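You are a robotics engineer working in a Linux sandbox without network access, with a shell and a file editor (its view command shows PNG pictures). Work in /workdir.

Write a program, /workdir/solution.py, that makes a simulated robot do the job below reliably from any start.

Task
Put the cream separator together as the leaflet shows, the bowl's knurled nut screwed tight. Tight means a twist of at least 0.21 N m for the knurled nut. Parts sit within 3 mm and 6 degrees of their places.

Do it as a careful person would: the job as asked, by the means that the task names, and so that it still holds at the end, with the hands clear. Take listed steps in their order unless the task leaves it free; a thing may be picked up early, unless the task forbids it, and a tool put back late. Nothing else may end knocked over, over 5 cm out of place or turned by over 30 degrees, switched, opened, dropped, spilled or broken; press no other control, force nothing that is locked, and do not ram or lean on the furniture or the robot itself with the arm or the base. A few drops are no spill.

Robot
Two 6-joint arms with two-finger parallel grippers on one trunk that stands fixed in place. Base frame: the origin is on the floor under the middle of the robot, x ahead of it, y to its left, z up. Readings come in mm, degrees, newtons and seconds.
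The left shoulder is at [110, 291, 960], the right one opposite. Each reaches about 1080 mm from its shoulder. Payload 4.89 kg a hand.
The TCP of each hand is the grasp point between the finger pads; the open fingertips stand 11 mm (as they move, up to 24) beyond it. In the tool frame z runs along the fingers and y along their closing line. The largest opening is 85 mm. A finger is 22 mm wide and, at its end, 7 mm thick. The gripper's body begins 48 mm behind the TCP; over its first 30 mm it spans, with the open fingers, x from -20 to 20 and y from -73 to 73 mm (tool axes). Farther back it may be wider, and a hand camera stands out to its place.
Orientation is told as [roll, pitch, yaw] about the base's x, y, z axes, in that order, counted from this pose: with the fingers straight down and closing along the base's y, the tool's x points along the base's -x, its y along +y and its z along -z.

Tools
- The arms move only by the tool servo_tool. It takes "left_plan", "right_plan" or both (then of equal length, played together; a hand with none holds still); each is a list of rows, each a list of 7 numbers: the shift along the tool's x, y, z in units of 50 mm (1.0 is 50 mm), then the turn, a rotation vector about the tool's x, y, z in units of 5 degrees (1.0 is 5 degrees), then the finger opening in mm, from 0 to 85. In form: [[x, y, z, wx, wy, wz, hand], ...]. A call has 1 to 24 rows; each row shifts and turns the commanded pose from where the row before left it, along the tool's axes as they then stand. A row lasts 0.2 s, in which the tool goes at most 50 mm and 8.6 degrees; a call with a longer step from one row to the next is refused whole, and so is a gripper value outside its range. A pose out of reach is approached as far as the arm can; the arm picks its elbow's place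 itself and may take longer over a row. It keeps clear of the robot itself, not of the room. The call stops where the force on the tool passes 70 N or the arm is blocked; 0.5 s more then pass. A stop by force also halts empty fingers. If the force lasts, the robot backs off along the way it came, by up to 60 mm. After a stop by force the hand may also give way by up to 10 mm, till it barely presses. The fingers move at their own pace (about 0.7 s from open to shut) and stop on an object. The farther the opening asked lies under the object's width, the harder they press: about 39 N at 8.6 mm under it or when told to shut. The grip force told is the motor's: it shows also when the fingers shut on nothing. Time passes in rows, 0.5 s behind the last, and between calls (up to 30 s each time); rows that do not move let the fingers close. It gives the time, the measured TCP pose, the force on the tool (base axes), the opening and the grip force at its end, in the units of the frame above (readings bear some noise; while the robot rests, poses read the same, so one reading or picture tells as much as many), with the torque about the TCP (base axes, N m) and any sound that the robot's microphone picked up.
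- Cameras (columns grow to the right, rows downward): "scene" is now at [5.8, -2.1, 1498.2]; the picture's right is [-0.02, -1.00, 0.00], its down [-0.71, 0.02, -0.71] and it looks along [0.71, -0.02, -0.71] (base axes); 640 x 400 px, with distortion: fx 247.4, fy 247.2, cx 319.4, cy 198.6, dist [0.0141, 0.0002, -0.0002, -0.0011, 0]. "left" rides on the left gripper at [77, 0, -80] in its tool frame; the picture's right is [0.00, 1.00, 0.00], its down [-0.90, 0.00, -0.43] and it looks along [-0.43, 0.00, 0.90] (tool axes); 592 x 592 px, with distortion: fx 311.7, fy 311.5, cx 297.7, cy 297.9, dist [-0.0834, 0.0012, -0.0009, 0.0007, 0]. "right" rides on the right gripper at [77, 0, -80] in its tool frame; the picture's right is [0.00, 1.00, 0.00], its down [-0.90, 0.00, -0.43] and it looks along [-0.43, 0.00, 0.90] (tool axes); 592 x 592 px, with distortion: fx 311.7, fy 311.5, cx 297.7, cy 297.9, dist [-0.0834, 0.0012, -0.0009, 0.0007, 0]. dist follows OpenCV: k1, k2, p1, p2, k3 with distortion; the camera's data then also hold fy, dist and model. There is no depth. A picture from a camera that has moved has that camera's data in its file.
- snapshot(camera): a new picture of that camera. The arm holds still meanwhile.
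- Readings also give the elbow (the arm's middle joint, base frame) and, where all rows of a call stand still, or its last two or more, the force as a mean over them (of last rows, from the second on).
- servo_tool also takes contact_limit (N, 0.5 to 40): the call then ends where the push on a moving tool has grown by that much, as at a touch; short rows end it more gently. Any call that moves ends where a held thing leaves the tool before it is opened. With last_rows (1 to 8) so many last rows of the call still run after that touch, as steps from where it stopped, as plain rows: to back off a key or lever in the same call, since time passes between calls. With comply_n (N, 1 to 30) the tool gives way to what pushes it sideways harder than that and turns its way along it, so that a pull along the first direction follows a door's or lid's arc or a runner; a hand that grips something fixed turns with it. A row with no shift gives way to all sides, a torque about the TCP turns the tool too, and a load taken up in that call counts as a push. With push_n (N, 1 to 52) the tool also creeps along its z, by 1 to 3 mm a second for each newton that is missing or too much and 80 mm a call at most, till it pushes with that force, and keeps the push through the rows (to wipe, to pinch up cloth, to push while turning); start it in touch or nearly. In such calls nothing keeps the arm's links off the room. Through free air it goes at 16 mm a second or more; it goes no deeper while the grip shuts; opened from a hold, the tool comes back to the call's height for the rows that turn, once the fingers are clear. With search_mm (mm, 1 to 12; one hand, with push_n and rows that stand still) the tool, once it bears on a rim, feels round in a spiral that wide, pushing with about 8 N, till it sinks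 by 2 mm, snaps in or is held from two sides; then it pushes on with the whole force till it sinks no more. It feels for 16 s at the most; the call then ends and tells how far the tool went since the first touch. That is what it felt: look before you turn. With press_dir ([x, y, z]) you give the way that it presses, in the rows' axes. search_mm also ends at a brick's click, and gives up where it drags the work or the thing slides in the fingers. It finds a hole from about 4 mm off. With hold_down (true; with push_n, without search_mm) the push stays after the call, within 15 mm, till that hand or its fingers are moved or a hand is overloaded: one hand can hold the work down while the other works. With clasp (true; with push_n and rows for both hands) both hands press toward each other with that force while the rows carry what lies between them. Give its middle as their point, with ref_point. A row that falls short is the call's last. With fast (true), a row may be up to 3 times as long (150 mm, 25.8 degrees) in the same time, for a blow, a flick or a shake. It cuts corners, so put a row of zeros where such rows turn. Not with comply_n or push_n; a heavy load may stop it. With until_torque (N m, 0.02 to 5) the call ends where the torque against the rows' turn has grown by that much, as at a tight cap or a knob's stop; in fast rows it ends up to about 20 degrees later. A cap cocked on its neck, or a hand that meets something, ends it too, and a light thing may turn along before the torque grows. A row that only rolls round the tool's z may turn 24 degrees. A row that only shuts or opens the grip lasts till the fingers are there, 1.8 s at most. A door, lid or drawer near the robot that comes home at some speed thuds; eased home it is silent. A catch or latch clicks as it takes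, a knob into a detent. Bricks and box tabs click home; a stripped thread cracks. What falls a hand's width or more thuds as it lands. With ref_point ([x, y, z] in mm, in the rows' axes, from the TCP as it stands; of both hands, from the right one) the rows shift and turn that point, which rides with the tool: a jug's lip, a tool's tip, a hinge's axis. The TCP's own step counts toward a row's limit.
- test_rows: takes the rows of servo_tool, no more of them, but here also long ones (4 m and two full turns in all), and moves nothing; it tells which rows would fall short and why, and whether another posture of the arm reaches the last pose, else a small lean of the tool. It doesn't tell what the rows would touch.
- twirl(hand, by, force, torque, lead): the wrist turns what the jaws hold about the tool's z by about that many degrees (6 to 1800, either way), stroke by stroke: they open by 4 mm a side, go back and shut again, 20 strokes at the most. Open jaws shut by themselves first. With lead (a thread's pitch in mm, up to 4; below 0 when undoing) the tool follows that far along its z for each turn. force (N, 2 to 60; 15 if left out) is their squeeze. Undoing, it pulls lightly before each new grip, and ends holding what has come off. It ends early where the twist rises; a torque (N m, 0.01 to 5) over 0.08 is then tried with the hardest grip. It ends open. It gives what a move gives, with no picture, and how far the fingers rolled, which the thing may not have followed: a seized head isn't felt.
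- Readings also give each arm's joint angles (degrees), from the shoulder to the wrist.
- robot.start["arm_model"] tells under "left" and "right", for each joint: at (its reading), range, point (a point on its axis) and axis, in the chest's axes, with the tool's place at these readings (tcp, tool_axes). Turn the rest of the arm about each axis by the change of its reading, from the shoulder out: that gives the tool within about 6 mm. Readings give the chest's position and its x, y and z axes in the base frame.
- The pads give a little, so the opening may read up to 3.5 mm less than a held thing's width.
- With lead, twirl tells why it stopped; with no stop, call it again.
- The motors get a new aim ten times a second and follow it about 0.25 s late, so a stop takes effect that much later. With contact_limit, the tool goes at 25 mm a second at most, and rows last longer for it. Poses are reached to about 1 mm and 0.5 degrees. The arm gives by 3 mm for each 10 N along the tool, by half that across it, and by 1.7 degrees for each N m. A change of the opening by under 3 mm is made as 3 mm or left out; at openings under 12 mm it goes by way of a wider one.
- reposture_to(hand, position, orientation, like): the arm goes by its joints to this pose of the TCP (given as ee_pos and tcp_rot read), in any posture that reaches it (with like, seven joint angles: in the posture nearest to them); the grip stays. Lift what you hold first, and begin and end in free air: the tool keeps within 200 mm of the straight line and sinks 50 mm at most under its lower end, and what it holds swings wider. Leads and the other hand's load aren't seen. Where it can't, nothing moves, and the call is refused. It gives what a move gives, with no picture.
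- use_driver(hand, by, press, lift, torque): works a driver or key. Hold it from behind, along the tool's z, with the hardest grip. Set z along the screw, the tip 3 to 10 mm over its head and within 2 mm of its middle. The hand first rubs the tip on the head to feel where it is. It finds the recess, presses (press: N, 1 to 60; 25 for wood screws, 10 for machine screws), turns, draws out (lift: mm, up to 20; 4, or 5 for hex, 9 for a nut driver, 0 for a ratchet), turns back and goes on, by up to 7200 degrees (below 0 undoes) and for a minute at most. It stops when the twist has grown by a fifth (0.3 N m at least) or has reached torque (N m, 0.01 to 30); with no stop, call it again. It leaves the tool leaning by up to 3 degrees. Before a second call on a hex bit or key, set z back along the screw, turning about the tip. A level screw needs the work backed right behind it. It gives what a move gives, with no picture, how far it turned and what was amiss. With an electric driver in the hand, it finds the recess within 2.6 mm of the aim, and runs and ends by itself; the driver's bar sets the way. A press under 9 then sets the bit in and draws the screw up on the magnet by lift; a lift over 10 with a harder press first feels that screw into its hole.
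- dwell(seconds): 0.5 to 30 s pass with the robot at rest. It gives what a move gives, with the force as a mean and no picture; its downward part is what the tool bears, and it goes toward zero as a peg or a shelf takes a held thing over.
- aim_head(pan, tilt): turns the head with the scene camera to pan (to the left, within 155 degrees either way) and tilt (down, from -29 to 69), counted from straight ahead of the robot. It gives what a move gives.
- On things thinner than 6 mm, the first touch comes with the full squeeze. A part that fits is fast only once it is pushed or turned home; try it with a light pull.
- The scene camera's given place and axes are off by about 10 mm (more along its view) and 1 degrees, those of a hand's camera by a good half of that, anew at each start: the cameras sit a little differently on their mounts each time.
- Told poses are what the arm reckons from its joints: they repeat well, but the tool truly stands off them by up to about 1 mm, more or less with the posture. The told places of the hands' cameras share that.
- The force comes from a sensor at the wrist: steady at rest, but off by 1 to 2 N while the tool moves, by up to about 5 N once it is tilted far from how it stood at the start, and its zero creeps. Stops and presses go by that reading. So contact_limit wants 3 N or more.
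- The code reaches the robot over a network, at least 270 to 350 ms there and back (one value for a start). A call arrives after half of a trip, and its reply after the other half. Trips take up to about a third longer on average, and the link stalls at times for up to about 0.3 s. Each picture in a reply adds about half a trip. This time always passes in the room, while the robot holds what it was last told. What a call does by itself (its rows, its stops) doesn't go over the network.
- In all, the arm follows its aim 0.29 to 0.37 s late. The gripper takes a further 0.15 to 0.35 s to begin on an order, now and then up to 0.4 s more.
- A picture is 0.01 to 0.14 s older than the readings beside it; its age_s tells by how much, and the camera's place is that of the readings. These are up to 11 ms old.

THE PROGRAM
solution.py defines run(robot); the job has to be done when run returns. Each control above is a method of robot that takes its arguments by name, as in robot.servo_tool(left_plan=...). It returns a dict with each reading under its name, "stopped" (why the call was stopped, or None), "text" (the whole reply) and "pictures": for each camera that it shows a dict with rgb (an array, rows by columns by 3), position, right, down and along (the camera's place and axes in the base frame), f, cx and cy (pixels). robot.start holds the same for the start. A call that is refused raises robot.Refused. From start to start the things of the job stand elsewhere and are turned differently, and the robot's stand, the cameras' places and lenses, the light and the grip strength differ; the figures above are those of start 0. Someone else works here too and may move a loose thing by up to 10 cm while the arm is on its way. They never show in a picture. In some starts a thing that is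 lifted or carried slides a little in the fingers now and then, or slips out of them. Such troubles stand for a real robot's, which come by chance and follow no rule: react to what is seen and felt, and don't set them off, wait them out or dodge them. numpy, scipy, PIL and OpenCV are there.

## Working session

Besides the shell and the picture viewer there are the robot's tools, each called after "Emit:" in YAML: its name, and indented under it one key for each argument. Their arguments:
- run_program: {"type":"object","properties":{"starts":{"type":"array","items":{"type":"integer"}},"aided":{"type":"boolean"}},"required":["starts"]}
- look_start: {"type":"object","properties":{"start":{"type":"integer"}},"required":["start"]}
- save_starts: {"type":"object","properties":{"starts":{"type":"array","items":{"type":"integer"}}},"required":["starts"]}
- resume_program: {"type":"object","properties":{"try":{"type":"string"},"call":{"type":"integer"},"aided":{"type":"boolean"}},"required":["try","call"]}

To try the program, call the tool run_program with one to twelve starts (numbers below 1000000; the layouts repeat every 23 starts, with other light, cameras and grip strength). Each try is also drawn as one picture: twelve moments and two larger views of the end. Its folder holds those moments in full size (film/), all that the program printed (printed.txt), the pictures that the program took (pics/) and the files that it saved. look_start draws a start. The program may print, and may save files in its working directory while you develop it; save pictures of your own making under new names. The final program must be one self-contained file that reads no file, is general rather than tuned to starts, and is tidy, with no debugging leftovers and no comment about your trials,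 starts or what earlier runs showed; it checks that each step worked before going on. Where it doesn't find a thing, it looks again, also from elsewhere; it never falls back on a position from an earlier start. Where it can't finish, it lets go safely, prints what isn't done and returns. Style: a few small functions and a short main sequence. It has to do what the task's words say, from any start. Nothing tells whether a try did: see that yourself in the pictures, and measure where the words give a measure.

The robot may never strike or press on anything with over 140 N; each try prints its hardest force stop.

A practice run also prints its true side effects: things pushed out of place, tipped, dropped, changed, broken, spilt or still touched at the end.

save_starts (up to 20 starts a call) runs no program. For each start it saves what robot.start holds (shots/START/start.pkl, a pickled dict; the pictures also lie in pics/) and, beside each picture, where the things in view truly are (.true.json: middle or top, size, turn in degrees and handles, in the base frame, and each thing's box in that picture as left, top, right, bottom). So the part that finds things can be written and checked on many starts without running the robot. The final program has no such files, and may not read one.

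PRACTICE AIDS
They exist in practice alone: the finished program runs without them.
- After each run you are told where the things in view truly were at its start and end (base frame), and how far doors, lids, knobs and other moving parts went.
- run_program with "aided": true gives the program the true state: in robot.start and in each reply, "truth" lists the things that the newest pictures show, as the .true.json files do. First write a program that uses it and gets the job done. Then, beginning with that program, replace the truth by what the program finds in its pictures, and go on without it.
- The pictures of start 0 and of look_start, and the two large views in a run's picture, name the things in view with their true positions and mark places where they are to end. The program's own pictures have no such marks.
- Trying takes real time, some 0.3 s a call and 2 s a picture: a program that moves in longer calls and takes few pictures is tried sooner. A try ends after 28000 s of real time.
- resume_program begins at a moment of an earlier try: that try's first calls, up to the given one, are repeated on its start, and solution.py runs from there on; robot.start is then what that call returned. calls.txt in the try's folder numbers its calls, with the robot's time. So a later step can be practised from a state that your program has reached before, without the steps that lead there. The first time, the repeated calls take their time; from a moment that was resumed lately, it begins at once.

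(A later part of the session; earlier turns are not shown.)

```bash
cd /workdir && cat src/40_bench.py src/50_hands.py
```

```text
# ---------------------------------------------------------------- what stands where

@dataclass(eq=False)
class Thing:
    shape: Shape
    pose: Pose

    def __iter__(self):
        return iter((self.shape, self.pose))

    @property
    def middle(self):
        return self.pose.apply(self.shape.height / 2 * UP)

    @property
    def skin(self):
        """Points all over the part."""
        points = [circle(r, z, 16) for r, z in self.shape.section] + [np.linspace(0 * UP, self.shape.height * UP, 9)]
        if self.shape is PEG:
            points = [points[-1], PEG.HEAD + np.array(list(product((-19, 19), (-7, 7), (-10, 10))))]
        return self.pose.apply(np.vstack(points + [PIPES.get(self.shape, np.zeros((1, 3)))]))


def best_turn(views, thing, marks, radii=None, screens=(), period=360):
    """The yaw at which a row of marks shows the part's colour, and edges at these radii; and how well it does."""
    shape, pose = thing.shape, upright(*thing.pose.p)
    angles = np.arange(0, period, 0.5)
    local = np.array([marks @ turn(angle * UP).T for angle in angles])
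    points, along = pose.apply(local), unit(local[:, -1:] - local[:, :1])
    votes, counts = np.zeros((2, len(angles)))
    for view in views:
        seen = visible(view, shape, pose, local.reshape(-1, 3), screens).reshape(len(angles), -1)
        right = view.at(view.masks[shape.colour], view.project(points))
        if radii is not None:
            side = radii[:, None] * unit(np.cross(along, view.eye.p - points))
            pixels, normals = view.normals(np.array([points + side, points - side]), along)
            right = (0.4 + 0.6 * right) * alignment(view.at(view.field, pixels), normals).mean(0)
        votes, counts = votes + (seen * right).sum(1), counts + seen.sum(1)
    share = votes / np.maximum(counts, len(marks) * 0.7)
    near = np.arange(-24, 25)
    peak = max(range(len(angles)), key=lambda i: share[(i + near[22:-22]) % len(angles)].sum())
    weights = np.maximum(share[(peak + near) % len(angles)] - 0.5 * share[peak], 0)
    return angles[peak] + 0.5 * near @ weights / max(weights.sum(), 1e-6), share[peak]


def largest(mask, least):
    """The largest patch of a mask, without what is narrower than least cells."""
    labels = cv2.connectedComponents(cv2.morphologyEx(mask.astype(np.uint8), cv2.MORPH_OPEN, np.ones((least, least))))[1]
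    return ((labels == np.bincount(labels[labels > 0], minlength=1).argmax()) & (labels > 0)).astype(np.uint8)


def distance_map(mask):
    """For cells of 5 mm, the distance from the mask; below 0 within it."""
    outside, inside = (cv2.distanceTransform(m, cv2.DIST_L2, 5).clip(0, 400) for m in (1 - mask, mask))
    return 5 * (outside - inside)


def left_end(views):
    """How far the table reaches to the left, where it meets the wall."""
    ys = np.arange(300, 900, 2.0)
    cells = np.stack(np.meshgrid(np.arange(650, 1150, 10.0), ys, [TABLE]), -1)[:, :, 0]
    green = np.any([view.shows(cells) & view.at(view.masks[GREEN], view.project(cells)) for view in views], 0)
    return ys[green.mean(1) > 0.3].max(initial=500)


class Bench:
    """The table, the housing with what is built on it, and the loose parts."""

    def __init__(self, views, centre):
        self.housing = Thing(HOUSING, upright(*centre, TABLE))
        feet = np.vstack([np.array([[98, 0, 6], [101, 0, 6]]) @ turn(a * UP).T for a in (60, 180, 300)])
        self.facing = (best_turn(views, self.housing, feet, period=120)[0] + 60) % 120 - 60
        self.stack, self.loose = [self.housing], []
        self.cells = np.stack(np.meshgrid(np.arange(400, 1400, 5.0), np.arange(-900, 900, 5.0), [TABLE]), -1)[:, :, 0]
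        top = largest(self.seen_as(views, GREEN), 5)
        self.inland = -distance_map(cv2.fillConvexPoly(top, cv2.convexHull(cv2.findNonZero(top)), 1))
        self.to_leaflet = self.to_board = self.left_end = None

    def map_fixtures(self, views):
        """Maps the distance from the board and from the leaflet, and finds the table's end at the wall."""
        self.left_end = left_end(views)
        wood = cv2.morphologyEx(self.seen_as(views, WOOD, 10).astype(np.uint8), cv2.MORPH_CLOSE, np.ones((9, 9)))
        self.to_board = distance_map(largest(wood & (self.inland > 0), 25))
        tall = self.seen_as(views, GREY) & ~self.seen_as(views, GREEN)
        self.to_leaflet = distance_map(largest(tall & (self.to_board > 10) & (self.inland > 15), 9))

    @property
    def things(self):
        return self.stack + self.loose

    def seated(self, shape):
        return next(thing for thing in self.stack if thing.shape is shape)

    def goals(self, seat):
        """The poses in which a part may end on its seat."""
        return [upright(*self.seated(seat.guide).pose.p[:2], seat.height, self.facing + yaw) for yaw in seat.yaws]

    def ahead_of(self, seat):
        """The bench as it will be when the turn of this part of the tower comes."""
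        later = copy(self)
        for earlier in TOWER[:TOWER.index(seat)]:
            if all(thing.shape is not earlier.shape for thing in self.stack):
                later.stack = later.stack + [Thing(earlier.shape, later.goals(earlier)[0])]
                later.loose = [thing for thing in later.loose if thing.shape is not earlier.shape]
        return later

    def seen_as(self, views, colour, height=0):
        """Which cells some view shows in this colour, known parts left aside."""
        cells = self.cells + height * UP
        return np.any([view.shows(cells) & view.at(view.masks[colour] & ~view.covered(self.things), view.project(cells))
                       for view in views], 0)

    def lookup(self, grid, points):
        index = np.round((points[..., :2] - self.cells[0, 0, :2]) / 5).astype(int)
        return grid[index[..., 1].clip(0, grid.shape[0] - 1), index[..., 0].clip(0, grid.shape[1] - 1)]

    def room_for(self, shape, places):
        """Which places lie on the table and are not taken by another part."""
        free = self.lookup(self.inland, places) > 5
        for thing in [self.housing] + self.loose:
            if thing.shape is not PEG:
                least = 0.8 * sum(45 if s is TANK else s.radius for s in (thing.shape, shape))
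                free &= np.linalg.norm((places - thing.pose.p)[:, :2], axis=1) > least
        return free

    def screens(self, view, point, but=None):
        """The parts that may stand between the camera and a point."""
        def near(thing):
            line, offset = (view.eye.p - point)[:2], (thing.pose.p - point)[:2]
            share = np.clip(offset @ line / max(line @ line, 1), 0, 1)
            return np.linalg.norm(offset - share * line) < thing.shape.radius + 60
        return [thing for thing in self.things if thing is not but and thing.shape.height > 40 and near(thing)]

    def refit(self, view, thing, windows=(4, 2.5, 1.5, 1.5), but=None):
        """A sighting of a thing that rests about where it is thought to."""
        screens = self.screens(view, thing.middle, but or thing)
        if thing.shape is PEG:
            return fit_lying_peg(view, thing.pose, screens, windows)
        seen = fit(view, *thing, (4, 4, 0.3), screens=screens, windows=windows)
        seen.pose = Pose(seen.pose.at_height(thing.pose.p[2]).p, thing.pose.R)
        return seen

    def judge(self, views, thing):
        """How well the views agree that a thing is there; its pose is taken from the best of them."""
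        seen = [self.refit(view, thing, (3, 1.5)) for view in views if view.shows(thing.middle + 10 * UP)]
        seen = sorted((s for s in seen if s.share > 0.4), key=lambda s: -s.worth)[:2]
        if not seen:
            return 0
        thing.pose = seen[0].pose
        return np.mean([s.worth for s in seen]) * (0.8 + 0.1 * len(seen))

    def take_stock(self, views, shapes=COUNTS):
        """Adds the parts that the views show and that are not known yet."""
        for shape in shapes:
            missing = COUNTS[shape] - sum(thing.shape is shape for thing in self.things)
            found = []
            for view in views if missing else ():
                for seen in search(view, shape, view.on_plane(view.centre, TABLE)[0], 400, most=missing + 2,
                                   allowed=lambda spots: self.room_for(shape, spots)):
                    thing = Thing(shape, seen.pose if shape is PEG else upright(*seen.pose.p[:2], shape.rest))
                    if seen.worth > 0.35 and all(np.linalg.norm(thing.middle - other.middle) > 4 for other in found):
                        found.append(thing)
            for worth, thing in sorted(((self.judge(views, thing), thing) for thing in found), key=lambda pair: -pair[0]):
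                log('  stock', shape.name, thing.middle, round(worth, 2)) if worth > 0.3 else None #DBG
                if missing and worth > 0.45 and self.room_for(shape, thing.middle[None])[0]:
                    self.align(views, thing)
                    self.loose.append(thing)
                    missing -= 1

    def align(self, views, thing):
        """Turns a spout's x along its pipe; false if the views do not show that."""
        if thing.shape not in PIPES:
            return True
        others = [other for other in self.things if other is not thing and other.shape.radius > 40]
        yaw, share = best_turn(views, thing, PIPES[thing.shape], PIPE_RADII, others)
        log('  pipe', thing.shape.name, round(heading(thing.pose.R[:, 0]), 1), '->', round(wrap(yaw), 1), round(share, 2)) #DBG
        if share > 0.35:
            thing.pose = upright(*thing.pose.p, yaw)
        return share > 0.35

    def clearance(self, points, but=None):
        """The least distance of points from other parts, wall, leaflet and, if asked at its level, the board."""
        gaps = [np.maximum(self.lookup(self.to_leaflet, points) + 0.2 * (points[:, 2] - TABLE), points[:, 2] - 1080),
                self.left_end + 25 - points[:, 1]]
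        if but is None or but.pose.p[2] < TABLE + 8:
            board = self.lookup(self.to_board, points)
            gaps.append(np.maximum(board, points[:, 2] - TABLE - np.where(board < -25, 43, 10)))
        for thing in self.things:
            local = thing.pose.inverse().apply(points)
            if thing is not but:
                gaps.append(thing.shape.distance(local))
            if thing.shape in PIPES:
                offsets = local[:, None] - PIPES[thing.shape]
                gaps.append(np.maximum(np.linalg.norm(offsets[..., :2], axis=2), offsets[..., 2]).min(1) - 10)
        return np.min(gaps)

    def safe_height(self, start, end):
        """A height at which nothing stands within a hand's breadth of the way."""
        way = np.linspace(start[:2], end[:2], 20)
        return 20 + max([TABLE + 45] + [thing.skin[:, 2].max() for thing in self.things
                                        if np.linalg.norm(way - thing.middle[:2], axis=1).min() < thing.shape.radius + 170])


def sight_housing(view, centre, span):
    """The housing in a view whose camera may sit some way off its told place."""
    seen = [s for rise in range(-21, 22, 3) for s in search(view, HOUSING, centre, span, TABLE + rise, most=1)]
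    seen = [fit(view, HOUSING, s.pose, (5, 5, 5), (0.3, 0.3, 0)) for s in sorted(seen, key=lambda s: -s.worth)[:4]]
    return max((s for s in seen if s.worth > 0.55), key=lambda s: s.worth, default=None)


def park(arm, height=1100.0):
    """Takes an arm out of the other's way."""
    aside = arm.reachable(Pose(np.array([500, 480 * arm.sign, max(height, arm.pose.p[2])]), tool_axes(0)))
    if np.linalg.norm((arm.pose.p - aside.p)[:2]) > 25:
        arm.move(arm.reachable(arm.pose.at_height(aside.p[2])), aside)


def view_from(arm, pose):
    arm.opening = 85.0
    arm.move(arm.reachable(pose))
    return arm.look()


def overview(arm, shift=0.0, height=1090.0):
    """Views of this arm's half of the table, the last one toward its middle."""
    return [view_from(arm, Pose(np.array([x + shift, y * arm.sign + shift, height]), tool_axes(0, lean)))
            for x, y, lean in ((630, 440, 0), (850, 400, 20), (760, 100, 5))]


def view_housing(arm, views):
    """Looks at the housing from several sides, which shows where it is and how the camera sits."""
    for retry in (0, -60, 60):
        seen = sight_housing((overview(arm, retry) if retry else views)[-1], (780, 0), 280)
        if seen is None:
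            continue
        bearing = arm.bearing(seen.pose.p) + retry / 3
        above = arm.reachable(Pose(seen.pose.at_height(990).p, tool_axes(bearing)))
        close = [view_from(arm, Pose(above.p - drop * UP, tool_axes(bearing + yaw)))
                 for drop, yaw in ((0, 0), (70, -100), (70, 0), (70, 100))]
        sightings = [(view, HOUSING, s.pose, HOUSING) for view in close if (s := sight_housing(view, seen.pose.p, 30))]
        arm.move(above)
        if len(sightings) >= 3:
            return close, calibrate(arm, sightings)
    raise Trouble("the housing is not to be seen")


def survey(arms):
    """Finds the housing and the loose parts, and calibrates both hand cameras on them."""
    wide, close = [], []
    park(arms[1])
    arms[0].left_limit = left_end([view_from(arms[0], Pose(np.array([630, 320, 1090.0]), tool_axes(0)))]) - 50
    log('limit', arms[0].left_limit + 50) #DBG
    for arm in arms:
        wide += overview(arm)
        views, centre = view_housing(arm, wide)
        close += views
        park(arm)
    bench = Bench(wide + close, centre)
    bench.take_stock(wide + close[::4])
    centres = []
    for arm in arms:
        sightings = [(view, thing, fit(view, *thing, (5, 5, 1), screens=bench.screens(view, thing.pose.p, thing)))
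                     for thing in bench.things for view in wide + close if view.arm is arm and thing.shape is not PEG]
        centres.append(calibrate(arm, [(view, key.shape, s.pose, key) for view, key, s in sightings if s.worth > 0.6]))
    bench.housing.pose = upright(*np.mean(centres, 0), TABLE)
    log('centres', centres) #DBG
    for thing in bench.loose:
        bench.judge(wide + close, thing)
    bench.take_stock(wide + close[::4])
    bench.map_fixtures(wide + close)
    arms[0].left_limit = bench.left_end - 30
    log('left end', bench.left_end) #DBG
    return bench


# ---------------------------------------------------------------- planning a move

@dataclass
class Grip:
    """The width between the pads, where they bear on a part and how far the fingertips reach past that place."""
    width: float
    height: float
    depth: float
    floor: float
    play: float
    offset: float = 0.0
    roll: float = 0.0

    def tool(self, foot, yaw, lean, side=0):
        """The tool's pose on a part with its foot here; the fingertips stay over the floor and over the table."""
        axes = tool_axes(yaw, lean, -self.roll * side)
        tips = foot + self.height * UP + side * self.offset * towards(yaw + 90) + self.depth * axes[:, 2]
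        lowest = tips[2] - np.abs(axes[2, :2]) @ [11, self.width / 2 + 7]
        raised = max(max(foot[2] + self.floor, TABLE + 1) - lowest, 0)
        return Pose(tips + raised * UP - fingertip(self.width) * axes[:, 2], axes)


GRIPS = {BASE: Grip(17.6, 62, 14, 35, 20), SEAL: Grip(6, 2, 4.5, -8, 9, 31.8, 15), DISC: Grip(56, 1, 4, -8, 12),
         TOP_DISC: Grip(25, 26, 7, 18, 16), HOOD: Grip(34, 49, 8, 40, 18), NUT: Grip(31.6, 8, 6, 1.5, 14),
         SKIM: Grip(4.5, 55, 5, 45, 10, 60.3), CREAM: Grip(4.8, 42, 7, 28, 12, 60.3),
         CHAMBER: Grip(59.2, 32, 12, 14, 16), FLOAT: Grip(12.8, 25, 7, 17.5, 10),
         TANK: Grip(7.5, 88, 14, 62, 20, 84.6, 13)}
BOWL_GRIP = Grip(68, 12, 9, -5, 17)
FLANGE, NUT_DOWN = 850.0, 906.5
PITCH, TWIST = 1.5, 0.35


def hull(opening):
    """Points on the outside of the gripper, its camera and the wrist, in the tool's frame."""
    half, tip = opening / 2, fingertip(opening)
    corners = np.array([(11, half, tip), (11, half + 7, tip), (11, half + 9, tip - 20), (13, half + 14, tip - 38),
                        (18, half / 2 + 48, -45), (20, half / 4 + 63, -72), (35, 38, -100), (42, 42, -230)])
    side = np.vstack([np.linspace(a, b, 3 + int(abs(a[2] - b[2]) / 15)) for a, b in zip(corners, corners[1:])])
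    body = [side * [a, b, 1] for a, b in product((-1, 0, 1), (-1, 1))] + [side[-12:] * [a, 0, 1] for a in (-1, 1)]
    camera = np.vstack([np.linspace((58, y, -66), (98, y, -85), 4) for y in (-24, 0, 24)] + [(105, 24, -115), (105, -24, -115)])
    return np.vstack(body + [camera, list(product((-20, 0, 20), (-25, 0, 25), (-48,)))])


def grasps(thing):
    """Ways to take a thing, as (cost, grip, tool pose)."""
    if thing.shape is PEG:
        on_edge = abs(thing.pose.R[2, 0]) > 0.5
        grips = [(110, Grip(14.2 if on_edge else 37.4, 2, 8, -20, 10))]
        grips += [(along, Grip(11.5, 0, 4.5, -20, 9, roll=12)) for along in (25, 50, 75)]
        for (along, grip), flip, lean, side in product(grips, (0, 180), range(-60, 46, 5), (-1, 0, 1)):
            if grip.roll or not side:
                yaw = heading(thing.pose.R[:, 2]) + flip
                yield abs(lean) / 3 + 8 * abs(side), grip, grip.tool(thing.pose.apply(along * UP), yaw, lean, side)
        return
    grip, own = GRIPS[thing.shape], heading(thing.pose.R[:, 0])
    on_bar = thing.shape is SEAL and thing.pose.p[2] > TABLE + 15
    yaws = own + np.array((-10, 0, 10, 170, 180, 190) if on_bar else range(0, 360, 10))
    for lean, side, yaw in product((0, 6, 12, 18, 24, 30, 38, 45), (-1, 1) if grip.offset else (0,), yaws):
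        yield lean, grip, grip.tool(thing.pose.p, yaw, lean, side)


@dataclass
class Plan:
    """How an arm is to take a thing and bring it to a goal; held is the thing's pose in the tool's frame."""
    arm: Arm
    thing: Thing
    grip: Grip
    held: Pose
    goal: Pose
    cost: float

    def tool(self, pose):
        return pose @ self.held.inverse()

    @property
    def carried(self):
        return Thing(self.thing.shape, self.arm.pose @ self.held)


def strain(arm, tool, rise):
    """How awkward a pose is for an arm; infinite where it cannot take it and rise from it."""
    spare = arm.spare(tool.shifted(rise * UP))
    spare = min(spare, arm.spare(tool)) if spare > 3 else spare
    twist = abs(wrap(heading(tool.R[:, 1]) - 90 - arm.bearing(tool.p)))
    return max(20 - spare, 0) + twist / 15 if spare > 3 else np.inf


def crowding(arm, bench, tool, opening, but):
    """How near the hand and the arm come to other things; infinite where they would touch."""
    gap = min(bench.clearance(tool.apply(hull(opening)), but), bench.clearance(arm.links(tool)) - 55)
    return 2 * max(12 - gap, 0) if gap > 1.5 else np.inf


def plan_move(arms, bench, thing, goals, rise, fits=lambda grip, held: True):
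    """The easiest way to take a thing and to bring it down on one of the goals from rise mm above it."""
    lift = 45 if thing.pose.p[2] < TABLE + 40 else rise
    ways = [(cost + strain(arm, tool, lift), arm, grip, tool) for cost, grip, tool in grasps(thing) for arm in arms]
    best = Plan(None, thing, None, None, None, np.inf)
    for cost, arm, grip, tool in sorted(ways, key=lambda way: way[0]):
        held = tool.inverse() @ thing.pose
        if cost >= best.cost:
            break
        if not fits(grip, held):
            continue
        end, goal = min(((strain(arm, goal @ held.inverse(), rise), goal) for goal in goals), key=lambda pair: pair[0])
        if cost + end < best.cost:
            cost += end + crowding(arm, bench, tool, grip.width + grip.play, thing)
            if goal.p[2] < TABLE + 30:
                cost += crowding(arm, bench, goal @ held.inverse(), grip.width + grip.play, thing)
            if cost < best.cost:
                best = Plan(arm, thing, grip, held, goal, cost)
    return best if best.arm else None


def plan_seating(arms, bench, thing, seat):
    """A plan that brings a thing to its seat; the peg has to be held by its head, with its tip in the camera's view."""
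    def fits(grip, held):
        return thing.shape is not PEG or (not grip.roll and 0.48 < -held.R[0, 2] < 0.83 and held.R[2, 2] < 0)
    return plan_move(arms, bench, thing, bench.goals(seat), seat.entry + 12 - seat.height, fits)


def resting_poses(bench, thing):
    """Poses for a thing on free parts of the table, the roomiest and handiest first."""
    poses = []
    for x, y, yaw in product(range(640, 900, 40), range(-520, 560, 40), range(0, 360, 30)):
        if thing.shape is PEG:
            pose = lying_peg(np.array([x, y]), yaw, abs(thing.pose.R[2, 0]) > 0.5)
        elif yaw == 0 or thing.shape in PIPES:
            pose = upright(x, y, TABLE, yaw)
        else:
            continue
        skin = Thing(thing.shape, pose).skin
        room = min(bench.clearance(skin, Thing(PEG, pose)), bench.lookup(bench.inland, skin).min(),
                   np.linalg.norm(pose.p - bench.housing.pose.p) - 170)
        if room > 15:
            poses.append((np.linalg.norm(pose.p - thing.pose.p) / 10 - min(room, 45), pose))
    return [pose for _, pose in sorted(poses, key=lambda pair: pair[0])]


def spins(shape, pose):
    """The poses that a part can take here without changing the room that it needs."""
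    return [pose] if shape in (PEG, *PIPES) else [pose @ upright(0, 0, 0, yaw) for yaw in range(0, 360, 20)]


def plan_shift(arms, bench, thing, seat):
    """A plan that lays a thing where it can be taken for its seat later on."""
    others = copy(bench)
    others.loose = [other for other in bench.loose if other is not thing]
    later = others.ahead_of(seat) if seat in TOWER else others
    for pose in resting_poses(others, thing)[:120]:
        onward = plan_seating(arms, later, Thing(thing.shape, pose), seat)
        if onward and onward.cost < 45 and (plan := plan_move(arms, bench, thing, spins(thing.shape, pose), 45)):
            return plan
    return None
```

```bash
cd /workdir && cat src/60_work.py src/90_main.py; cat dev/off.py dev/ed.py dev/show.py dev/dry.py
```

```text
# ---------------------------------------------------------------- moving a part

def travel(arm, bench, goal):
    """Goes up, across and down to the goal, with room under the hand and what it holds."""
    hang = 25.0
    if arm.hold:
        load = arm.pose.inverse().apply(arm.hold.carried.skin)
        hang = max(hang, *(-(load @ pose.R[2]).min() for pose in (arm.pose, goal)))
        hang = np.linalg.norm(load, axis=1).max() if arm.hold.thing.shape is PEG else hang
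    height = max(bench.safe_height(arm.pose.p, goal.p) + hang, goal.p[2])
    start = arm.pose.at_height(max(height, arm.pose.p[2]))
    way = [arm.reachable(arm.pose.shifted(min(start.p[2] - arm.pose.p[2], 40) * UP)), arm.reachable(start),
           arm.reachable(goal.at_height(height)), goal]
    if arm.move(*way) or np.linalg.norm(arm.pose.p - goal.p) > 8:
        raise Trouble("the hand did not get through")


def spot(arm, bench, thing):
    """Takes a close look at a thing; true if it stands as it was thought to."""
    view, before = arm.look(), copy(thing)
    seen = bench.refit(view, thing)
    if seen.worth < 0.6:
        others = search(view, thing.shape, thing.pose.p, 15, thing.pose.p[2], 1, lambda spots: bench.room_for(PEG, spots) | (thing.shape is not PEG))
        poses = [s.pose if thing.shape is PEG else Pose(s.pose.at_height(thing.pose.p[2]).p, thing.pose.R) for s in others]
        seen = max([seen] + [bench.refit(view, Thing(thing.shape, pose), but=thing) for pose in poses], key=lambda s: s.worth)
    log('spot', thing.shape.name, seen.pose.p, seen.pose.p - thing.pose.p, round(seen.match, 2), round(seen.colour, 2), round(seen.share, 2)) #DBG
    if seen.worth < 0.4:
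        bench.loose.remove(thing)
        bench.take_stock([view_from(arm, arm.pose.shifted(110 * UP))], [thing.shape])
        return False
    thing.pose = seen.pose
    bench.align([view], thing)
    return np.linalg.norm(thing.skin - before.skin, axis=1).max() < 8


def check_hold(plan):
    """Makes sure that the part is still in the hand and notes how it sits there; returns the picture."""
    arm, (shape, pose) = plan.arm, plan.carried
    if not -3.5 < arm.width - plan.grip.width < 3:
        raise Trouble(f"the {shape.name} is not in the hand")
    view, pads = arm.look(), arm.pose @ upright(0, 0, fingertip(plan.grip.width) - plan.grip.depth)
    freedom = ((4, 1, 6), (8, 12, 6)) if plan.grip.offset else ((4, 0.3, 6), (0.5, 12, 0.5))
    seen = hunt(view, shape, pose, *freedom, frame=pads)
    log('hold', shape.name, seen.pose.p - pose.p, turn_vector(seen.pose.R @ pose.R.T), round(seen.match, 2), round(seen.colour, 2), round(seen.share, 2)) #DBG
    if seen.worth < 0.3:
        raise Trouble(f"the {shape.name} is not seen in the hand")
    plan.held = arm.pose.inverse() @ (Pose(seen.pose.p, pose.R) if shape is SEAL else seen.pose)
    return view


def pick(arms, bench, plan):
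    """Takes the planned thing; false if it turns out to stand elsewhere."""
    arm, thing, grip = plan.arm, plan.thing, plan.grip
    log('plan', thing.shape.name, arm.side, *arm.yaw_and_lean(plan.tool(thing.pose)), '->', *arm.yaw_and_lean(plan.tool(plan.goal)), plan.goal.p, round(plan.cost)) #DBG
    park(arms[arm is arms[0]])
    tool = plan.tool(thing.pose)
    rise = max(thing.skin[:, 2].max() - tool.apply(hull(grip.width))[:, 2].min(), 0) + 8
    arm.opening = 85.0
    travel(arm, bench, arm.reachable(tool.shifted((rise + 20) * UP)))
    if not spot(arm, bench, thing):
        return False
    tool = plan.tool(thing.pose)
    arm.grip(grip.width + grip.play)
    if arm.move(tool.shifted(rise * UP), tool, step=5.0, contact_limit=5):
        raise Trouble(f"the fingers met something on the way to the {thing.shape.name}")
    arm.settle(tool)
    arm.grip(grip.width - 12)
    held = arm.pose.inverse() @ thing.pose
    plan.held = held.shifted([0, plan.held.p[1] - held.p[1], 0])
    bench.loose.remove(thing)
    arm.hold = plan
    if arm.move(arm.pose.shifted(30 * UP), step=6.0):
        raise Trouble(f"the {thing.shape.name} did not come up")
    check_hold(plan)
    return True


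def release(plan, top):
    """Lets go and rises until the fingertips are over this height."""
    arm = plan.arm
    arm.grip(plan.grip.width + plan.grip.play)
    arm.hold = None
    rise = max(top - arm.pose.apply(hull(arm.opening))[:, 2].min(), 0)
    arm.move(arm.pose.shifted((rise + 3) * UP), step=10.0)
    arm.opening = 85.0
    arm.move(arm.reachable(arm.pose.shifted(30 * UP)))
    arm.grip(85)


def lay_down(bench, plan):
    """Sets the held thing down at the plan's goal."""
    arm, thing = plan.arm, Thing(plan.thing.shape, plan.goal)
    travel(arm, bench, arm.reachable(plan.tool(plan.goal).shifted(30 * UP)))
    with suppress(Trouble):
        check_hold(plan)
    arm.move(*(plan.tool(plan.goal).shifted(rise * UP) for rise in (22, -4)), step=2.0, contact_limit=3)
    release(plan, thing.skin[:, 2].max())
    bench.loose.append(thing)
    spot(arm, bench, thing)


def aim(bench, plan, seat):
    """Looks at the held part and at what guides it; returns the tool's pose with the part on its seat."""
    view, guide = check_hold(plan), bench.seated(seat.guide)
    seen = fit(view, *guide, (1, 1, 0), screens=[plan.carried] + [t for t in bench.stack if t is not guide])
    log('  guide', guide.shape.name, seen.pose.p - guide.pose.p, round(seen.match, 2), round(seen.share, 2)) #DBG
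    centre = seen.pose.p if seen.worth > 0.55 else guide.pose.p
    if seat.guide is not HOUSING and seat.shape is not PEG:
        centre = (centre + bench.housing.pose.p) / 2
    return plan.tool(Pose(np.r_[centre[:2], seat.height], plan.goal.R))


def insert(bench, plan, seat):
    """Lowers the held part until it is home, or as far as the fingers may go."""
    arm, above = plan.arm, seat.entry - seat.height
    travel(arm, bench, plan.tool(plan.goal).shifted((above + 10) * UP))
    for attempt in range(4):
        home = aim(bench, plan, seat)
        floor = max(FLANGE, seat.height) if seat.shape in (SEAL, DISC) else TABLE
        short = max(floor - home.apply(hull(plan.grip.width))[:, 2].min(), -4)
        arm.settle(home.shifted((above + 4) * UP))
        if short < above - 30:
            arm.move(home.shifted((max(short, 0) + 8) * UP), step=4.0, contact_limit=5)
        if not arm.reply["stopped"]:
            arm.move(home.shifted(short * UP), step=1.5, contact_limit=4)
        if arm.pose.p[2] - home.p[2] > max(short, 0) + 2 and attempt:
            arm.send([[0] * 6] * 3, push_n=6, search_mm=3, press_dir=(-arm.pose.R[2]).tolist())
            arm.move(arm.pose.at_height(home.p[2] + short), step=1.5, contact_limit=4)
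        log('put', seat.shape.name, plan.carried.pose.p, 'over seat', round(arm.pose.p[2] - home.p[2], 1), 'short', round(short, 1), arm.force) #DBG
        if arm.pose.p[2] - home.p[2] < max(short, 0) + 2:
            return
        arm.move(arm.pose.at_height(home.p[2] + above + 8), step=6.0)
    raise Trouble(f"the {seat.shape.name} does not go in")


def check_seated(arm, bench, seat, goal):
    """Looks at how the part sits and enters it as seated, or else as loose."""
    view, shape = arm.look(), seat.shape
    screens = [thing for thing in bench.stack if thing.shape in (BASE, CHAMBER, TANK)]
    seen = max((fit(view, shape, goal.shifted(rise * UP), (1, 1, 3), (2, 2, 3), screens) for rise in (0, 3, 6, -3)),
               key=lambda sighting: sighting.worth)
    thing = Thing(shape, seen.pose)
    for yaw in (0, 60, -60):
        if bench.align([view], thing):
            break
        over = goal.p + (shape.height + 100) * UP
        view = view_from(arm, Pose(over, tool_axes(arm.bearing(over) + yaw)))
    miss, tilt = seen.pose.p - goal.p, turn_vector(seen.pose.R @ goal.R.T)
    yaw = wrap(heading(thing.pose.R[:, 0]) - heading(goal.R[:, 0])) if shape in (PEG, *PIPES) else 0
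    log('sits', shape.name, miss, tilt, round(yaw, 1), round(seen.match, 2), round(seen.colour, 2), round(seen.share, 2)) #DBG
    if seen.worth < 0.3:
        raise Trouble(f"the {shape.name} is not seen on its seat")
    if np.hypot(*miss[:2]) > 2.5 or abs(miss[2]) > 3 or max(np.hypot(*tilt[:2]), abs(yaw)) > 4.5:
        bench.loose.append(thing)
        raise Trouble(f"the {shape.name} does not sit right")
    bench.stack.append(Thing(shape, Pose(seen.pose.at_height(seat.height).p, goal.R)))


def hold_bowl(arm, bench):
    """Takes the bowl from the side, so that it cannot spin with the nut."""
    foot, table = bench.seated(BASE).pose.p, copy(bench)
    table.stack = []
    ways = [(abs(lean - 58) + abs(yaw) / 3, BOWL_GRIP.tool(foot, arm.bearing(foot) + yaw, lean))
            for lean, yaw in product((52, 58, 64), range(-60, 61, 10))]
    tool = min(ways, key=lambda way: way[0] + strain(arm, way[1], 0) + crowding(arm, table, way[1], 85, None))[1]
    log('tighten', arm.side, *arm.yaw_and_lean(tool)) #DBG
    arm.opening = 85.0
    travel(arm, bench, tool @ upright(0, 0, -65))
    if arm.move(tool, step=5.0, contact_limit=5):
        raise Trouble("the hand cannot get at the bowl")
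    arm.settle(tool)
    arm.grip(BOWL_GRIP.width - 12)
    if abs(arm.width - BOWL_GRIP.width) > 4:
        raise Trouble("the bowl is not in the hand")


def screw_nut(arm, bench):
    """Turns the nut until the wrist feels it tight and the camera sees it down on the hood."""
    def on_nut():
        return Pose(nut.pose.p + (3 + fingertip(GRIPS[NUT].width)) * UP, tool_axes(arm.bearing(nut.pose.p)))

    nut, stiff = bench.seated(NUT), False
    arm.opening = GRIPS[NUT].width + 16
    travel(arm, bench, on_nut().shifted(20 * UP))
    for _ in range(8):
        view = arm.look()
        seen = max((fit(view, NUT, nut.pose.shifted(-sink * UP), (1, 1, 3), (2, 2, 0)) for sink in range(-2, 7)),
                   key=lambda sighting: sighting.worth)
        log('nut', seen.pose.p, turn_vector(seen.pose.R @ nut.pose.R.T), round(seen.match, 2), stiff) #DBG
        nut.pose = upright(*seen.pose.p) if seen.worth > 0.35 else nut.pose
        if stiff and nut.pose.p[2] < NUT_DOWN:
            return
        arm.move(on_nut(), step=5.0, contact_limit=6)
        arm.settle(on_nut())
        if stiff:
            arm.read(arm.robot.twirl(hand=arm.side, by=-120, lead=-PITCH, force=40))
        arm.read(arm.robot.twirl(hand=arm.side, by=840, lead=PITCH, torque=TWIST))
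        stiff = "torque" in (arm.reply["stopped"] or "")
    raise Trouble("the nut does not come tight")


def tighten(arms, bench):
    """One hand holds the bowl while the other screws the nut down."""
    turner, holder = sorted(arms, key=lambda arm: np.linalg.norm(arm.base - bench.housing.pose.p))
    park(turner)
    try:
        hold_bowl(holder, bench)
        screw_nut(turner, bench)
    finally:
        park(turner)
        holder.grip(85)
        holder.move(holder.pose @ upright(0, 0, -65), step=10.0)
        holder.move((holder.pose @ upright(0, 0, -40)).shifted(40 * UP))
    return True


# ---------------------------------------------------------------- the job

def look_again(arms, bench, shift):
    """Forgets the loose parts and finds them anew, from other places."""
    views, height = [], max(1060, bench.safe_height(*[bench.housing.pose.p] * 2) + 40)
    for arm in arms:
        park(arm, height)
    for arm in arms:
        views += overview(arm, shift, height)
        park(arm, height)
    bench.loose = []
    bench.take_stock(views)


def find(arms, bench, shape):
    """The loose parts of this shape, the nearest to the housing first."""
    for shift in (30, -50, 90, None):
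        things = [thing for thing in bench.loose if thing.shape is shape]
        if things:
            return sorted(things, key=lambda thing: np.linalg.norm(thing.pose.p - bench.housing.pose.p))
        if shift:
            look_again(arms, bench, shift)
    raise Trouble(f"the {shape.name} is not to be found")


def put_back(bench, plan):
    """Lays a held thing where it stood or, if that is no place for it, on a free part of the table."""
    places = [plan.thing.pose] if plan.thing.pose.p[2] < TABLE + 30 else []
    for place in places + resting_poses(bench, plan.thing):
        for pose in spins(plan.thing.shape, place):
            tool = plan.tool(pose)
            if strain(plan.arm, tool, 30) + crowding(plan.arm, bench, tool, plan.arm.width, plan.thing) < np.inf:
                plan.goal = pose
                return lay_down(bench, plan)
    raise Trouble(f"there is no place for the {plan.thing.shape.name}")


def recover(arms, bench):
    """Frees the hands after a mishap: what one still holds goes back on the table."""
    for arm in arms:
        if arm.hold and arm.width > arm.hold.grip.width - 3.5:
            put_back(bench, arm.hold)
        arm.hold = None
        if arm.pose.p[2] < 1090:
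            arm.move(arm.reachable(arm.pose.shifted(60 * UP)), step=10.0)
        arm.grip(85)


def shift_aside(arms, bench, thing, seat):
    plan = plan_shift(arms, bench, thing, seat)
    if plan is None:
        raise Trouble(f"there is no way to take the {thing.shape.name}")
    if pick(arms, bench, plan):
        lay_down(bench, plan)


def make_way(arms, bench, seat):
    """Shifts a part that the tower would put out of reach; true once it stands well."""
    thing = find(arms, bench, seat.shape)[0]
    return plan_seating(arms, bench.ahead_of(seat), thing, seat) or shift_aside(arms, bench, thing, seat)


def install(arms, bench, seat):
    """One step of the leaflet; true once the part is seen on its seat."""
    things = find(arms, bench, seat.shape)
    plan = next(filter(None, (plan_seating(arms, bench, thing, seat) for thing in things)), None)
    if plan is None:
        return shift_aside(arms, bench, things[0], seat)
    if not pick(arms, bench, plan):
        return False
    insert(bench, plan, seat)
    release(plan, max(seat.entry, seat.height + seat.shape.height))
    check_seated(plan.arm, bench, seat, plan.goal)
    return True


def persist(step, arms, bench, *details):
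    """Tries a step until it has worked, and frees the hands after each mishap."""
    for _ in range(7):
        try:
            if step(arms, bench, *details):
                return
        except (Trouble, arms[0].robot.Refused) as trouble:
            print("Mishap:", trouble)
            log('MISHAP', trouble) #DBG
            recover(arms, bench)
    raise Trouble("trying again did not help")


def run(robot):
    arms = [Arm(robot, side) for side in ("left", "right")]
    steps = [(f"fit the {seat.shape.name}", install, seat) for seat in BOWL] + [("tighten the nut", tighten)]
    steps += [(f"get the {seat.shape.name} within reach", make_way, seat) for seat in TOWER[1:]]
    steps += [(f"fit the {seat.shape.name}", install, seat) for seat in TOWER]
    try:
        bench = survey(arms)
        while steps:
            _, step, *details = steps[0]
            persist(step, arms, bench, *details)
            steps.pop(0)
        print("The separator is put together.")
    except (Trouble, robot.Refused) as trouble:
        print(f"Stopped, as {trouble}. Not done:", ", ".join(name for name, *_ in steps))
    for arm in arms:
        if arm.hold:
            arm.move(arm.pose.at_height(TABLE), step=3.0, contact_limit=4)
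            release(arm.hold, arm.pose.p[2] + 30)
        park(arm)
import sys,glob,json,re,time,pickle,os
import numpy as np
from PIL import Image
np.set_printoptions(precision=2,suppress=True,linewidth=200)
for f in sorted(glob.glob('/workdir/src/*.py')): exec(compile(open(f).read(),f,'exec'))
class FakeRobot:
    start={s+k:v for s in('left','right') for k,v in{'_tcp_rot':[0,0,0],'_ee_pos':[500,0,1000],'_force':[0,0,0],'_moment':[0,0,0],'_grip_width':85}.items()}
NOM=Pose(CAMERA_IN_TOOL,np.array([[0,1,0],[-.9026,0,-.4305],[-.4305,0,.9026]]).T)
def loadpic(f):
    p=json.load(open(f[:-4]+'.json'));p['rgb']=np.array(Image.open(f).convert('RGB'));return p
def mkview(f,arm,width=85):
    p=loadpic(f);arm.pose=Pose(np.array(p['position']),np.array([p[k] for k in('right','down','along')]).T)@NOM.inverse();arm.width=width
    v=View(p,arm);v.file=f;v.rgb=p['rgb'];return v
def files(run,side): return sorted([f for f in glob.glob(f'/workdir/runs/{run}/pics/*_{side}.png') if '/000_' not in f],key=lambda f:int(f.split('/')[-1].split('_')[0]))
def truth(s):
    T={}
    for t in json.load(open(f'/workdir/shots/{s%23}/pics/000_scene.true.json'))['things']:
        c=np.array(t['centre']);a=t['yaw']
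        if 'spout' in t['name']: c=c-40*towards(a+(180 if 'skim' in t['name'] else 0))
        T.setdefault(t['name'],[]).append(c)
    return T
def overlay(v,items,sc=2,pad=14):
    im=cv2.resize(v.rgb,None,fx=sc,fy=sc,interpolation=cv2.INTER_CUBIC);im=(255*(im/255)**.7).astype(np.uint8);U=[]
    for sh,pose in items:
        P=sh.points[visible(v,sh,pose,sh.points)];uv=v.project(pose.apply(P));U.append(v.project(pose.apply(sh.points)))
        for u in uv: cv2.circle(im,tuple(int(x) for x in((u+.5)*sc-.5).round()),1,(0,255,255),-1)
    U=np.vstack(U);a=np.clip(U.min(0)-pad,0,560).astype(int)*sc;b=np.clip(U.max(0)+pad,30,592).astype(int)*sc
    return im[a[1]:b[1],a[0]:b[0]][::-1,::-1]
def sheet(ims,out='/workdir/pics/m.png',W=1600):
    x=y=h=0;S=np.zeros((5000,W,3),np.uint8);w=0
    for im in ims:
        im=im[:,:W]
        if x+im.shape[1]>W: x=0;y+=h;h=0
        S[y:y+im.shape[0],x:x+im.shape[1]]=im;x+=im.shape[1];h=max(h,im.shape[0]);w=max(w,x)
    Image.fromarray(S[:y+h,:w]).save(out)
def views007(st,side):
    offs=np.array([[float(x) for x in m.split()] for m in re.findall(r'\[([^\]]*)\]',open(f'/workdir/runs/007_start{st}/printed.txt').read().strip().split('\n')[2])])
    arm=Arm(FakeRobot,side);V=[mkview(f,arm) for f in files(f'007_start{st}',side)[:7]]
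    for v,o in zip(V,offs[:7] if side=='left' else offs[8:]): d=v.tool.R@(CAMERA_IN_TOOL-o);v.told=v.told.shifted(d);v.tool=v.tool.shifted(d)
    return arm,V
def pview(f,arm):
    side,meta,png,last=pickle.load(open(f,'rb'));meta=dict(meta);meta['rgb']=cv2.imdecode(png,1);arm.read(last)
    v=View(meta,arm);v.rgb=meta['rgb'];v.file=f;return v
def pstate(path):
    class U(pickle.Unpickler):
        def persistent_load(s,i):
            if i[0]=='robot': return FakeRobot
            if i[0]=='class': return globals()[i[1]]
            return next(v for v in globals().values() if isinstance(v,Shape) and v.name==i[1])
    return U(open(path,'rb')).load()
def pviews(run,arms,lo=0,hi=9999):
    out=[]
    for f in sorted(glob.glob(f'/workdir/runs/{run}/v*.pkl')):
        if lo<=int(f[-8:-4])<=hi:
            side=pickle.load(open(f,'rb'))[0];out.append(pview(f,arms[side=='right']))
    return out
def log(*a): print(*a)
def edit(p,*pairs):
    s=open(p).read()
    for a,b in pairs:
        assert s.count(a)==1,(p,a,s.count(a))
        s=s.replace(a,b)
    open(p,'w').write(s)
def between(p,a,b):
    s=open(p).read();i=s.index(a);return s[i:s.index(b,i)] if b else s[i:]
import sys,pickle,cv2,numpy as np,glob
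from PIL import Image
# show.py run n1 n2 ... [crop=x0,y0,x1,y1] [sc=]
run=glob.glob(f'/workdir/runs/{sys.argv[1]}*')[0];crop=(0,0,592,592);sc=1;ims=[]
for a in sys.argv[2:]:
    if a.startswith('crop='): crop=tuple(map(int,a[5:].split(',')));continue
    if a.startswith('sc='): sc=float(a[3:]);continue
    im=cv2.imdecode(pickle.load(open(f'{run}/v{int(a):04d}.pkl','rb'))[2],1)[::-1,::-1]
    im=im[crop[1]:crop[3],crop[0]:crop[2]];im=cv2.resize(im,None,fx=sc,fy=sc,interpolation=cv2.INTER_CUBIC if sc>1 else cv2.INTER_AREA)
    im=np.ascontiguousarray((255*(im/255)**.7).astype(np.uint8));cv2.putText(im,a,(4,14),0,.5,(255,255,0),1);ims.append(im)
x=y=h=w=0;S=np.zeros((4000,1500,3),np.uint8)
for im in ims:
    if x+im.shape[1]>1500: x=0;y+=h;h=0
    S[y:y+im.shape[0],x:x+im.shape[1]]=im;x+=im.shape[1];h=max(h,im.shape[0]);w=max(w,x)
Image.fromarray(S[:y+h,:w]).save('/workdir/pics/m.png')
from off import *
def desc(plan):
    a=plan.arm;y0,l0=a.yaw_and_lean(plan.tool(plan.thing.pose));y1,l1=a.yaw_and_lean(plan.tool(plan.goal))
    return f"{plan.thing.shape.name.split()[-2 if plan.thing.shape in PIPES else -1]}:{a.side[0]} y{y0:.0f} l{-l0[1]:.0f} c{plan.cost:.0f}"
def dry(arms,bench):
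    out=[]
    def shift(thing,seat):
        t=time.time();plan=plan_shift(arms,bench,thing,seat)
        out.append('SHIFT '+(desc(plan)+f' to {Thing(thing.shape,plan.goal).middle[:2].round()}' if plan else thing.shape.name+' IMPOSSIBLE')+f' {time.time()-t:.0f}s')
        if plan: thing.pose=plan.goal
    for seat in BOWL+TOWER:
        if seat is TOWER[0]:
            for s in TOWER[1:]:
                th=find(arms,bench,s.shape)[0]
                if not plan_seating(arms,bench.ahead_of(s),th,s): shift(th,s)
        for k in range(2):
            things=find(arms,bench,seat.shape)
            plan=next(filter(None,(plan_seating(arms,bench,t,seat) for t in things)),None)
            if plan: break
            shift(things[0],seat)
        if plan and (plan.cost>8 or seat.shape is PEG): out.append(desc(plan))
        bench.loose.remove(plan.thing if plan else things[0]);bench.stack.append(Thing(seat.shape,plan.goal if plan else bench.goals(seat)[0]))
    return out
if __name__=='__main__':
  for d in sys.argv[1:]:
    f=sorted(glob.glob(f'/workdir/runs/{d}/state_*.pkl'))[0];arms,bench=pstate(f)
    T=truth(int(d.split('start')[1]));err=[(round(min(np.linalg.norm((t.middle-c)[:2]) for c in T[t.shape.name]),1),t.shape.name) for t in bench.loose if t.shape is not NUT]
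    print(d,len(bench.loose),[(float(e),n) for e,n in err if e>2.5],' | '.join(dry(arms,bench)),flush=True)
```

```bash
cd /workdir && for s in 18 7; do echo "== $s"; grep -n -E "^(plan tap|MISHAP)" runs/021_start$s/log.txt | head -20; done; grep -n -A12 -m1 "^plan tap" runs/021_start18/log.txt | cut -c1-260; df -h . | tail -1; du -sh runs
```

```text
== 18
544:plan tap peg left -104.95742338885775 [ 0. 35. -0.] -> -0.36408554792208747 [ -0.   -54.41  -0.  ] [800.52  -0.24 967.  ] 20
557:MISHAP the hand did not get through
571:plan tap peg left -104.25989232817338 [ 0. 35. -0.] -> -0.3640875863913351 [  0.   -54.41   0.  ] [800.52  -0.24 967.  ] 20
584:MISHAP the hand did not get through
598:plan tap peg left -103.89281182107277 [-0. 35.  0.] -> -0.364088848148846 [  0.   -54.41   0.  ] [800.52  -0.24 967.  ] 20
610:MISHAP the hand did not get through
624:plan tap peg left -103.58692395385658 [ 0. 35.  0.] -> -0.36409412219634163 [ -0.   -54.41   0.  ] [800.52  -0.24 967.  ] 20
636:MISHAP the hand did not get through
650:plan tap peg left -103.09835113847943 [ 0. 35.  0.] -> -0.36410033717817214 [ -0.   -54.41   0.  ] [800.52  -0.24 967.  ] 20
662:MISHAP the hand did not get through
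676:plan tap peg left -103.04918736146769 [ 0. 35.  0.] -> -0.36410634652910545 [ -0.   -54.41  -0.  ] [800.52  -0.24 967.  ] 20
685:MISHAP the tap peg did not come up
705:plan tap peg left -101.78305895281399 [ 0. 35.  0.] -> -0.36407713059352176 [ -0.   -54.41  -0.  ] [800.52  -0.24 967.  ] 21
719:MISHAP the hand did not get through
== 7
420:MISHAP the nut does not come tight
442:plan tap peg left 99.01839531688144 [ 0. 15.  0.] -> -4.749308226692506e-07 [-0. 15. -0.] [909.99 520.   746.06] 29
454:MISHAP the hand did not get through
468:plan tap peg left 99.1986645751877 [ 0. 15. -0.] -> -1.383614679717482e-06 [-0. 15. -0.] [909.99 520.   746.06] 29
629:plan tap peg left 179.7313347513711 [-0. 35. -0.] -> 0.23071406141862383 [ -0.   -54.41  -0.  ] [800.98  49.07 967.  ] 25
544:plan tap peg left -104.95742338885775 [ 0. 35. -0.] -> -0.36408554792208747 [ -0.   -54.41  -0.  ] [800.52  -0.24 967.  ] 20
545-  #362 servo r t1008.8 [499.9, -479.6, 1116.7] [-0.3, -0.2, 0.0] F[-0.1, 1.0, -0.2] M[-0.12, -0.04, -0.01] w85.2 g0.0   
546-  #363 servo l t1014.5 [952.7, 310.0, 807.8] [0.1, 34.9, -105.0] F[-1.6, -1.4, 0.0] M[0.13, -0.21, -0.09] w85.2 g0.0   
547-  #364 snap left
548-spot tap peg [983.21 425.18 746.06] [-0.45  0.83  0.  ] 0.62 0.88 1.0
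549-  #365 servo l t1017.5 [952.8, 310.0, 807.9] [0.1, 34.9, -104.9] F[-1.8, -1.5, -0.2] M[0.15, -0.24, -0.11] w47.2 g0.1   
550-  #366 servo l t1021.2 [953.9, 310.7, 765.5] [0.1, 34.9, -104.4] F[-1.6, -1.6, 0.0] M[0.16, -0.21, -0.09] w47.2 g0.2 {'contact_limit': 5}  
551-  #367 servo l t1023.5 [953.9, 310.6, 765.6] [0.1, 34.8, -104.4] F[-1.4, -1.6, -0.1] M[0.17, -0.21, -0.09] w38.0 g30.8   
552-  #368 servo l t1026.0 [953.8, 310.5, 795.5] [0.1, 34.8, -104.4] F[-1.8, -1.6, -1.2] M[0.21, -0.25, -0.12] w38.0 g30.9   
553-  #369 snap left
554-hold tap peg [-0.08  0.65 -0.29] [0.18 0.02 0.05] 0.82 0.7 0.88
555-  #370 servo l t1030.4 [856.7, 311.6, 1192.8] [0.2, 32.7, -102.0] F[-1.4, -1.1, -0.7] M[0.14, -0.18, -0.11] w38.0 g30.8   
556-  #371 servo l t1033.7 [761.8, 372.2, 1116.1] [29.2, -3.1, -82.5] F[0.1, -1.5, 0.0] M[0.18, -0.02, 0.11] w38.0 g31.0   
/dev/vda        252G  3.8G   78G   5% /
2.3G	runs
```

```bash
cd /workdir && for s in 1 2 3 5 6 7 8 12 15 18 19; do echo "== $s"; grep -n -E "^(MISHAP)|held thing left" runs/021_start$s/log.txt | cut -c1-200 | head -12; done
```

```text
== 1
== 2
414:  #278 servo r t832.6 [890.7, -234.0, 997.1] [0.0, 0.2, 28.1] F[0.3, 0.5, 0.1] M[-0.05, 0.02, -0.01] w0.0 g19.7  stopped in row 10 (right hand): the held thing left the tool; the commanded pose is
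415:MISHAP the hand did not get through
479:MISHAP the cream spout does not sit right
526:  #355 servo r t1030.9 [754.1, -246.5, 982.7] [0.0, 0.3, 15.7] F[0.2, -0.2, 0.4] M[0.05, 0.01, 0.01] w46.8 g0.1  stopped in row 11 (right hand): the held thing left the tool; the commanded pose is
527:MISHAP the hand did not get through
== 3
471:MISHAP the cream spout is not seen in the hand
515:MISHAP the cream spout does not sit right
== 5
447:MISHAP the cream spout is not in the hand
== 6
153:  #96 servo r t255.3 [743.8, 12.7, 960.9] [0.0, 0.2, 30.9] F[0.5, 0.7, -0.1] M[-0.12, 0.07, -0.01] w44.0 g0.1  stopped in row 10 (right hand): the held thing left the tool; the commanded pose is n
154:MISHAP the hand did not get through
347:MISHAP the cone disc is not to be found
440:MISHAP the cone disc is not to be found
533:MISHAP the cone disc is not to be found
624:MISHAP the cone disc is not to be found
715:MISHAP the cone disc is not to be found
804:MISHAP the cone disc is not to be found
896:MISHAP the cone disc is not to be found
== 7
420:MISHAP the nut does not come tight
454:MISHAP the hand did not get through
== 8
== 12
== 15
408:MISHAP the nut does not come tight
603:MISHAP the float does not sit right
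607:MISHAP there is no way to take the float
611:MISHAP there is no way to take the float
614:MISHAP there is no way to take the float
617:MISHAP there is no way to take the float
620:MISHAP there is no way to take the float
623:MISHAP there is no way to take the float
== 18
557:MISHAP the hand did not get through
584:MISHAP the hand did not get through
610:MISHAP the hand did not get through
636:MISHAP the hand did not get through
662:MISHAP the hand did not get through
684:  #470 servo l t1261.1 [956.5, 307.0, 795.7] [0.2, 35.1, -102.1] F[-1.7, -1.6, -1.0] M[0.23, -0.23, -0.12] w26.0 g0.0  stopped in row 7 (left hand): the held thing left the tool; the commanded pos
685:MISHAP the tap peg did not come up
719:MISHAP the hand did not get through
== 19
91:  #45 servo l t138.8 [711.1, 222.3, 948.1] [-0.1, 0.7, -12.0] F[0.1, 0.8, 0.2] M[-0.11, 0.02, 0.0] w5.9 g0.0  stopped in row 12 (left hand): the held thing left the tool; the commanded pose is now 
92:MISHAP the hand did not get through
199:MISHAP the bowl base is not to be found
306:MISHAP the bowl base is not to be found
412:MISHAP the bowl base is not to be found
520:MISHAP the bowl base is not to be found
626:MISHAP the bowl base is not to be found
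731:MISHAP the bowl base is not to be found
```

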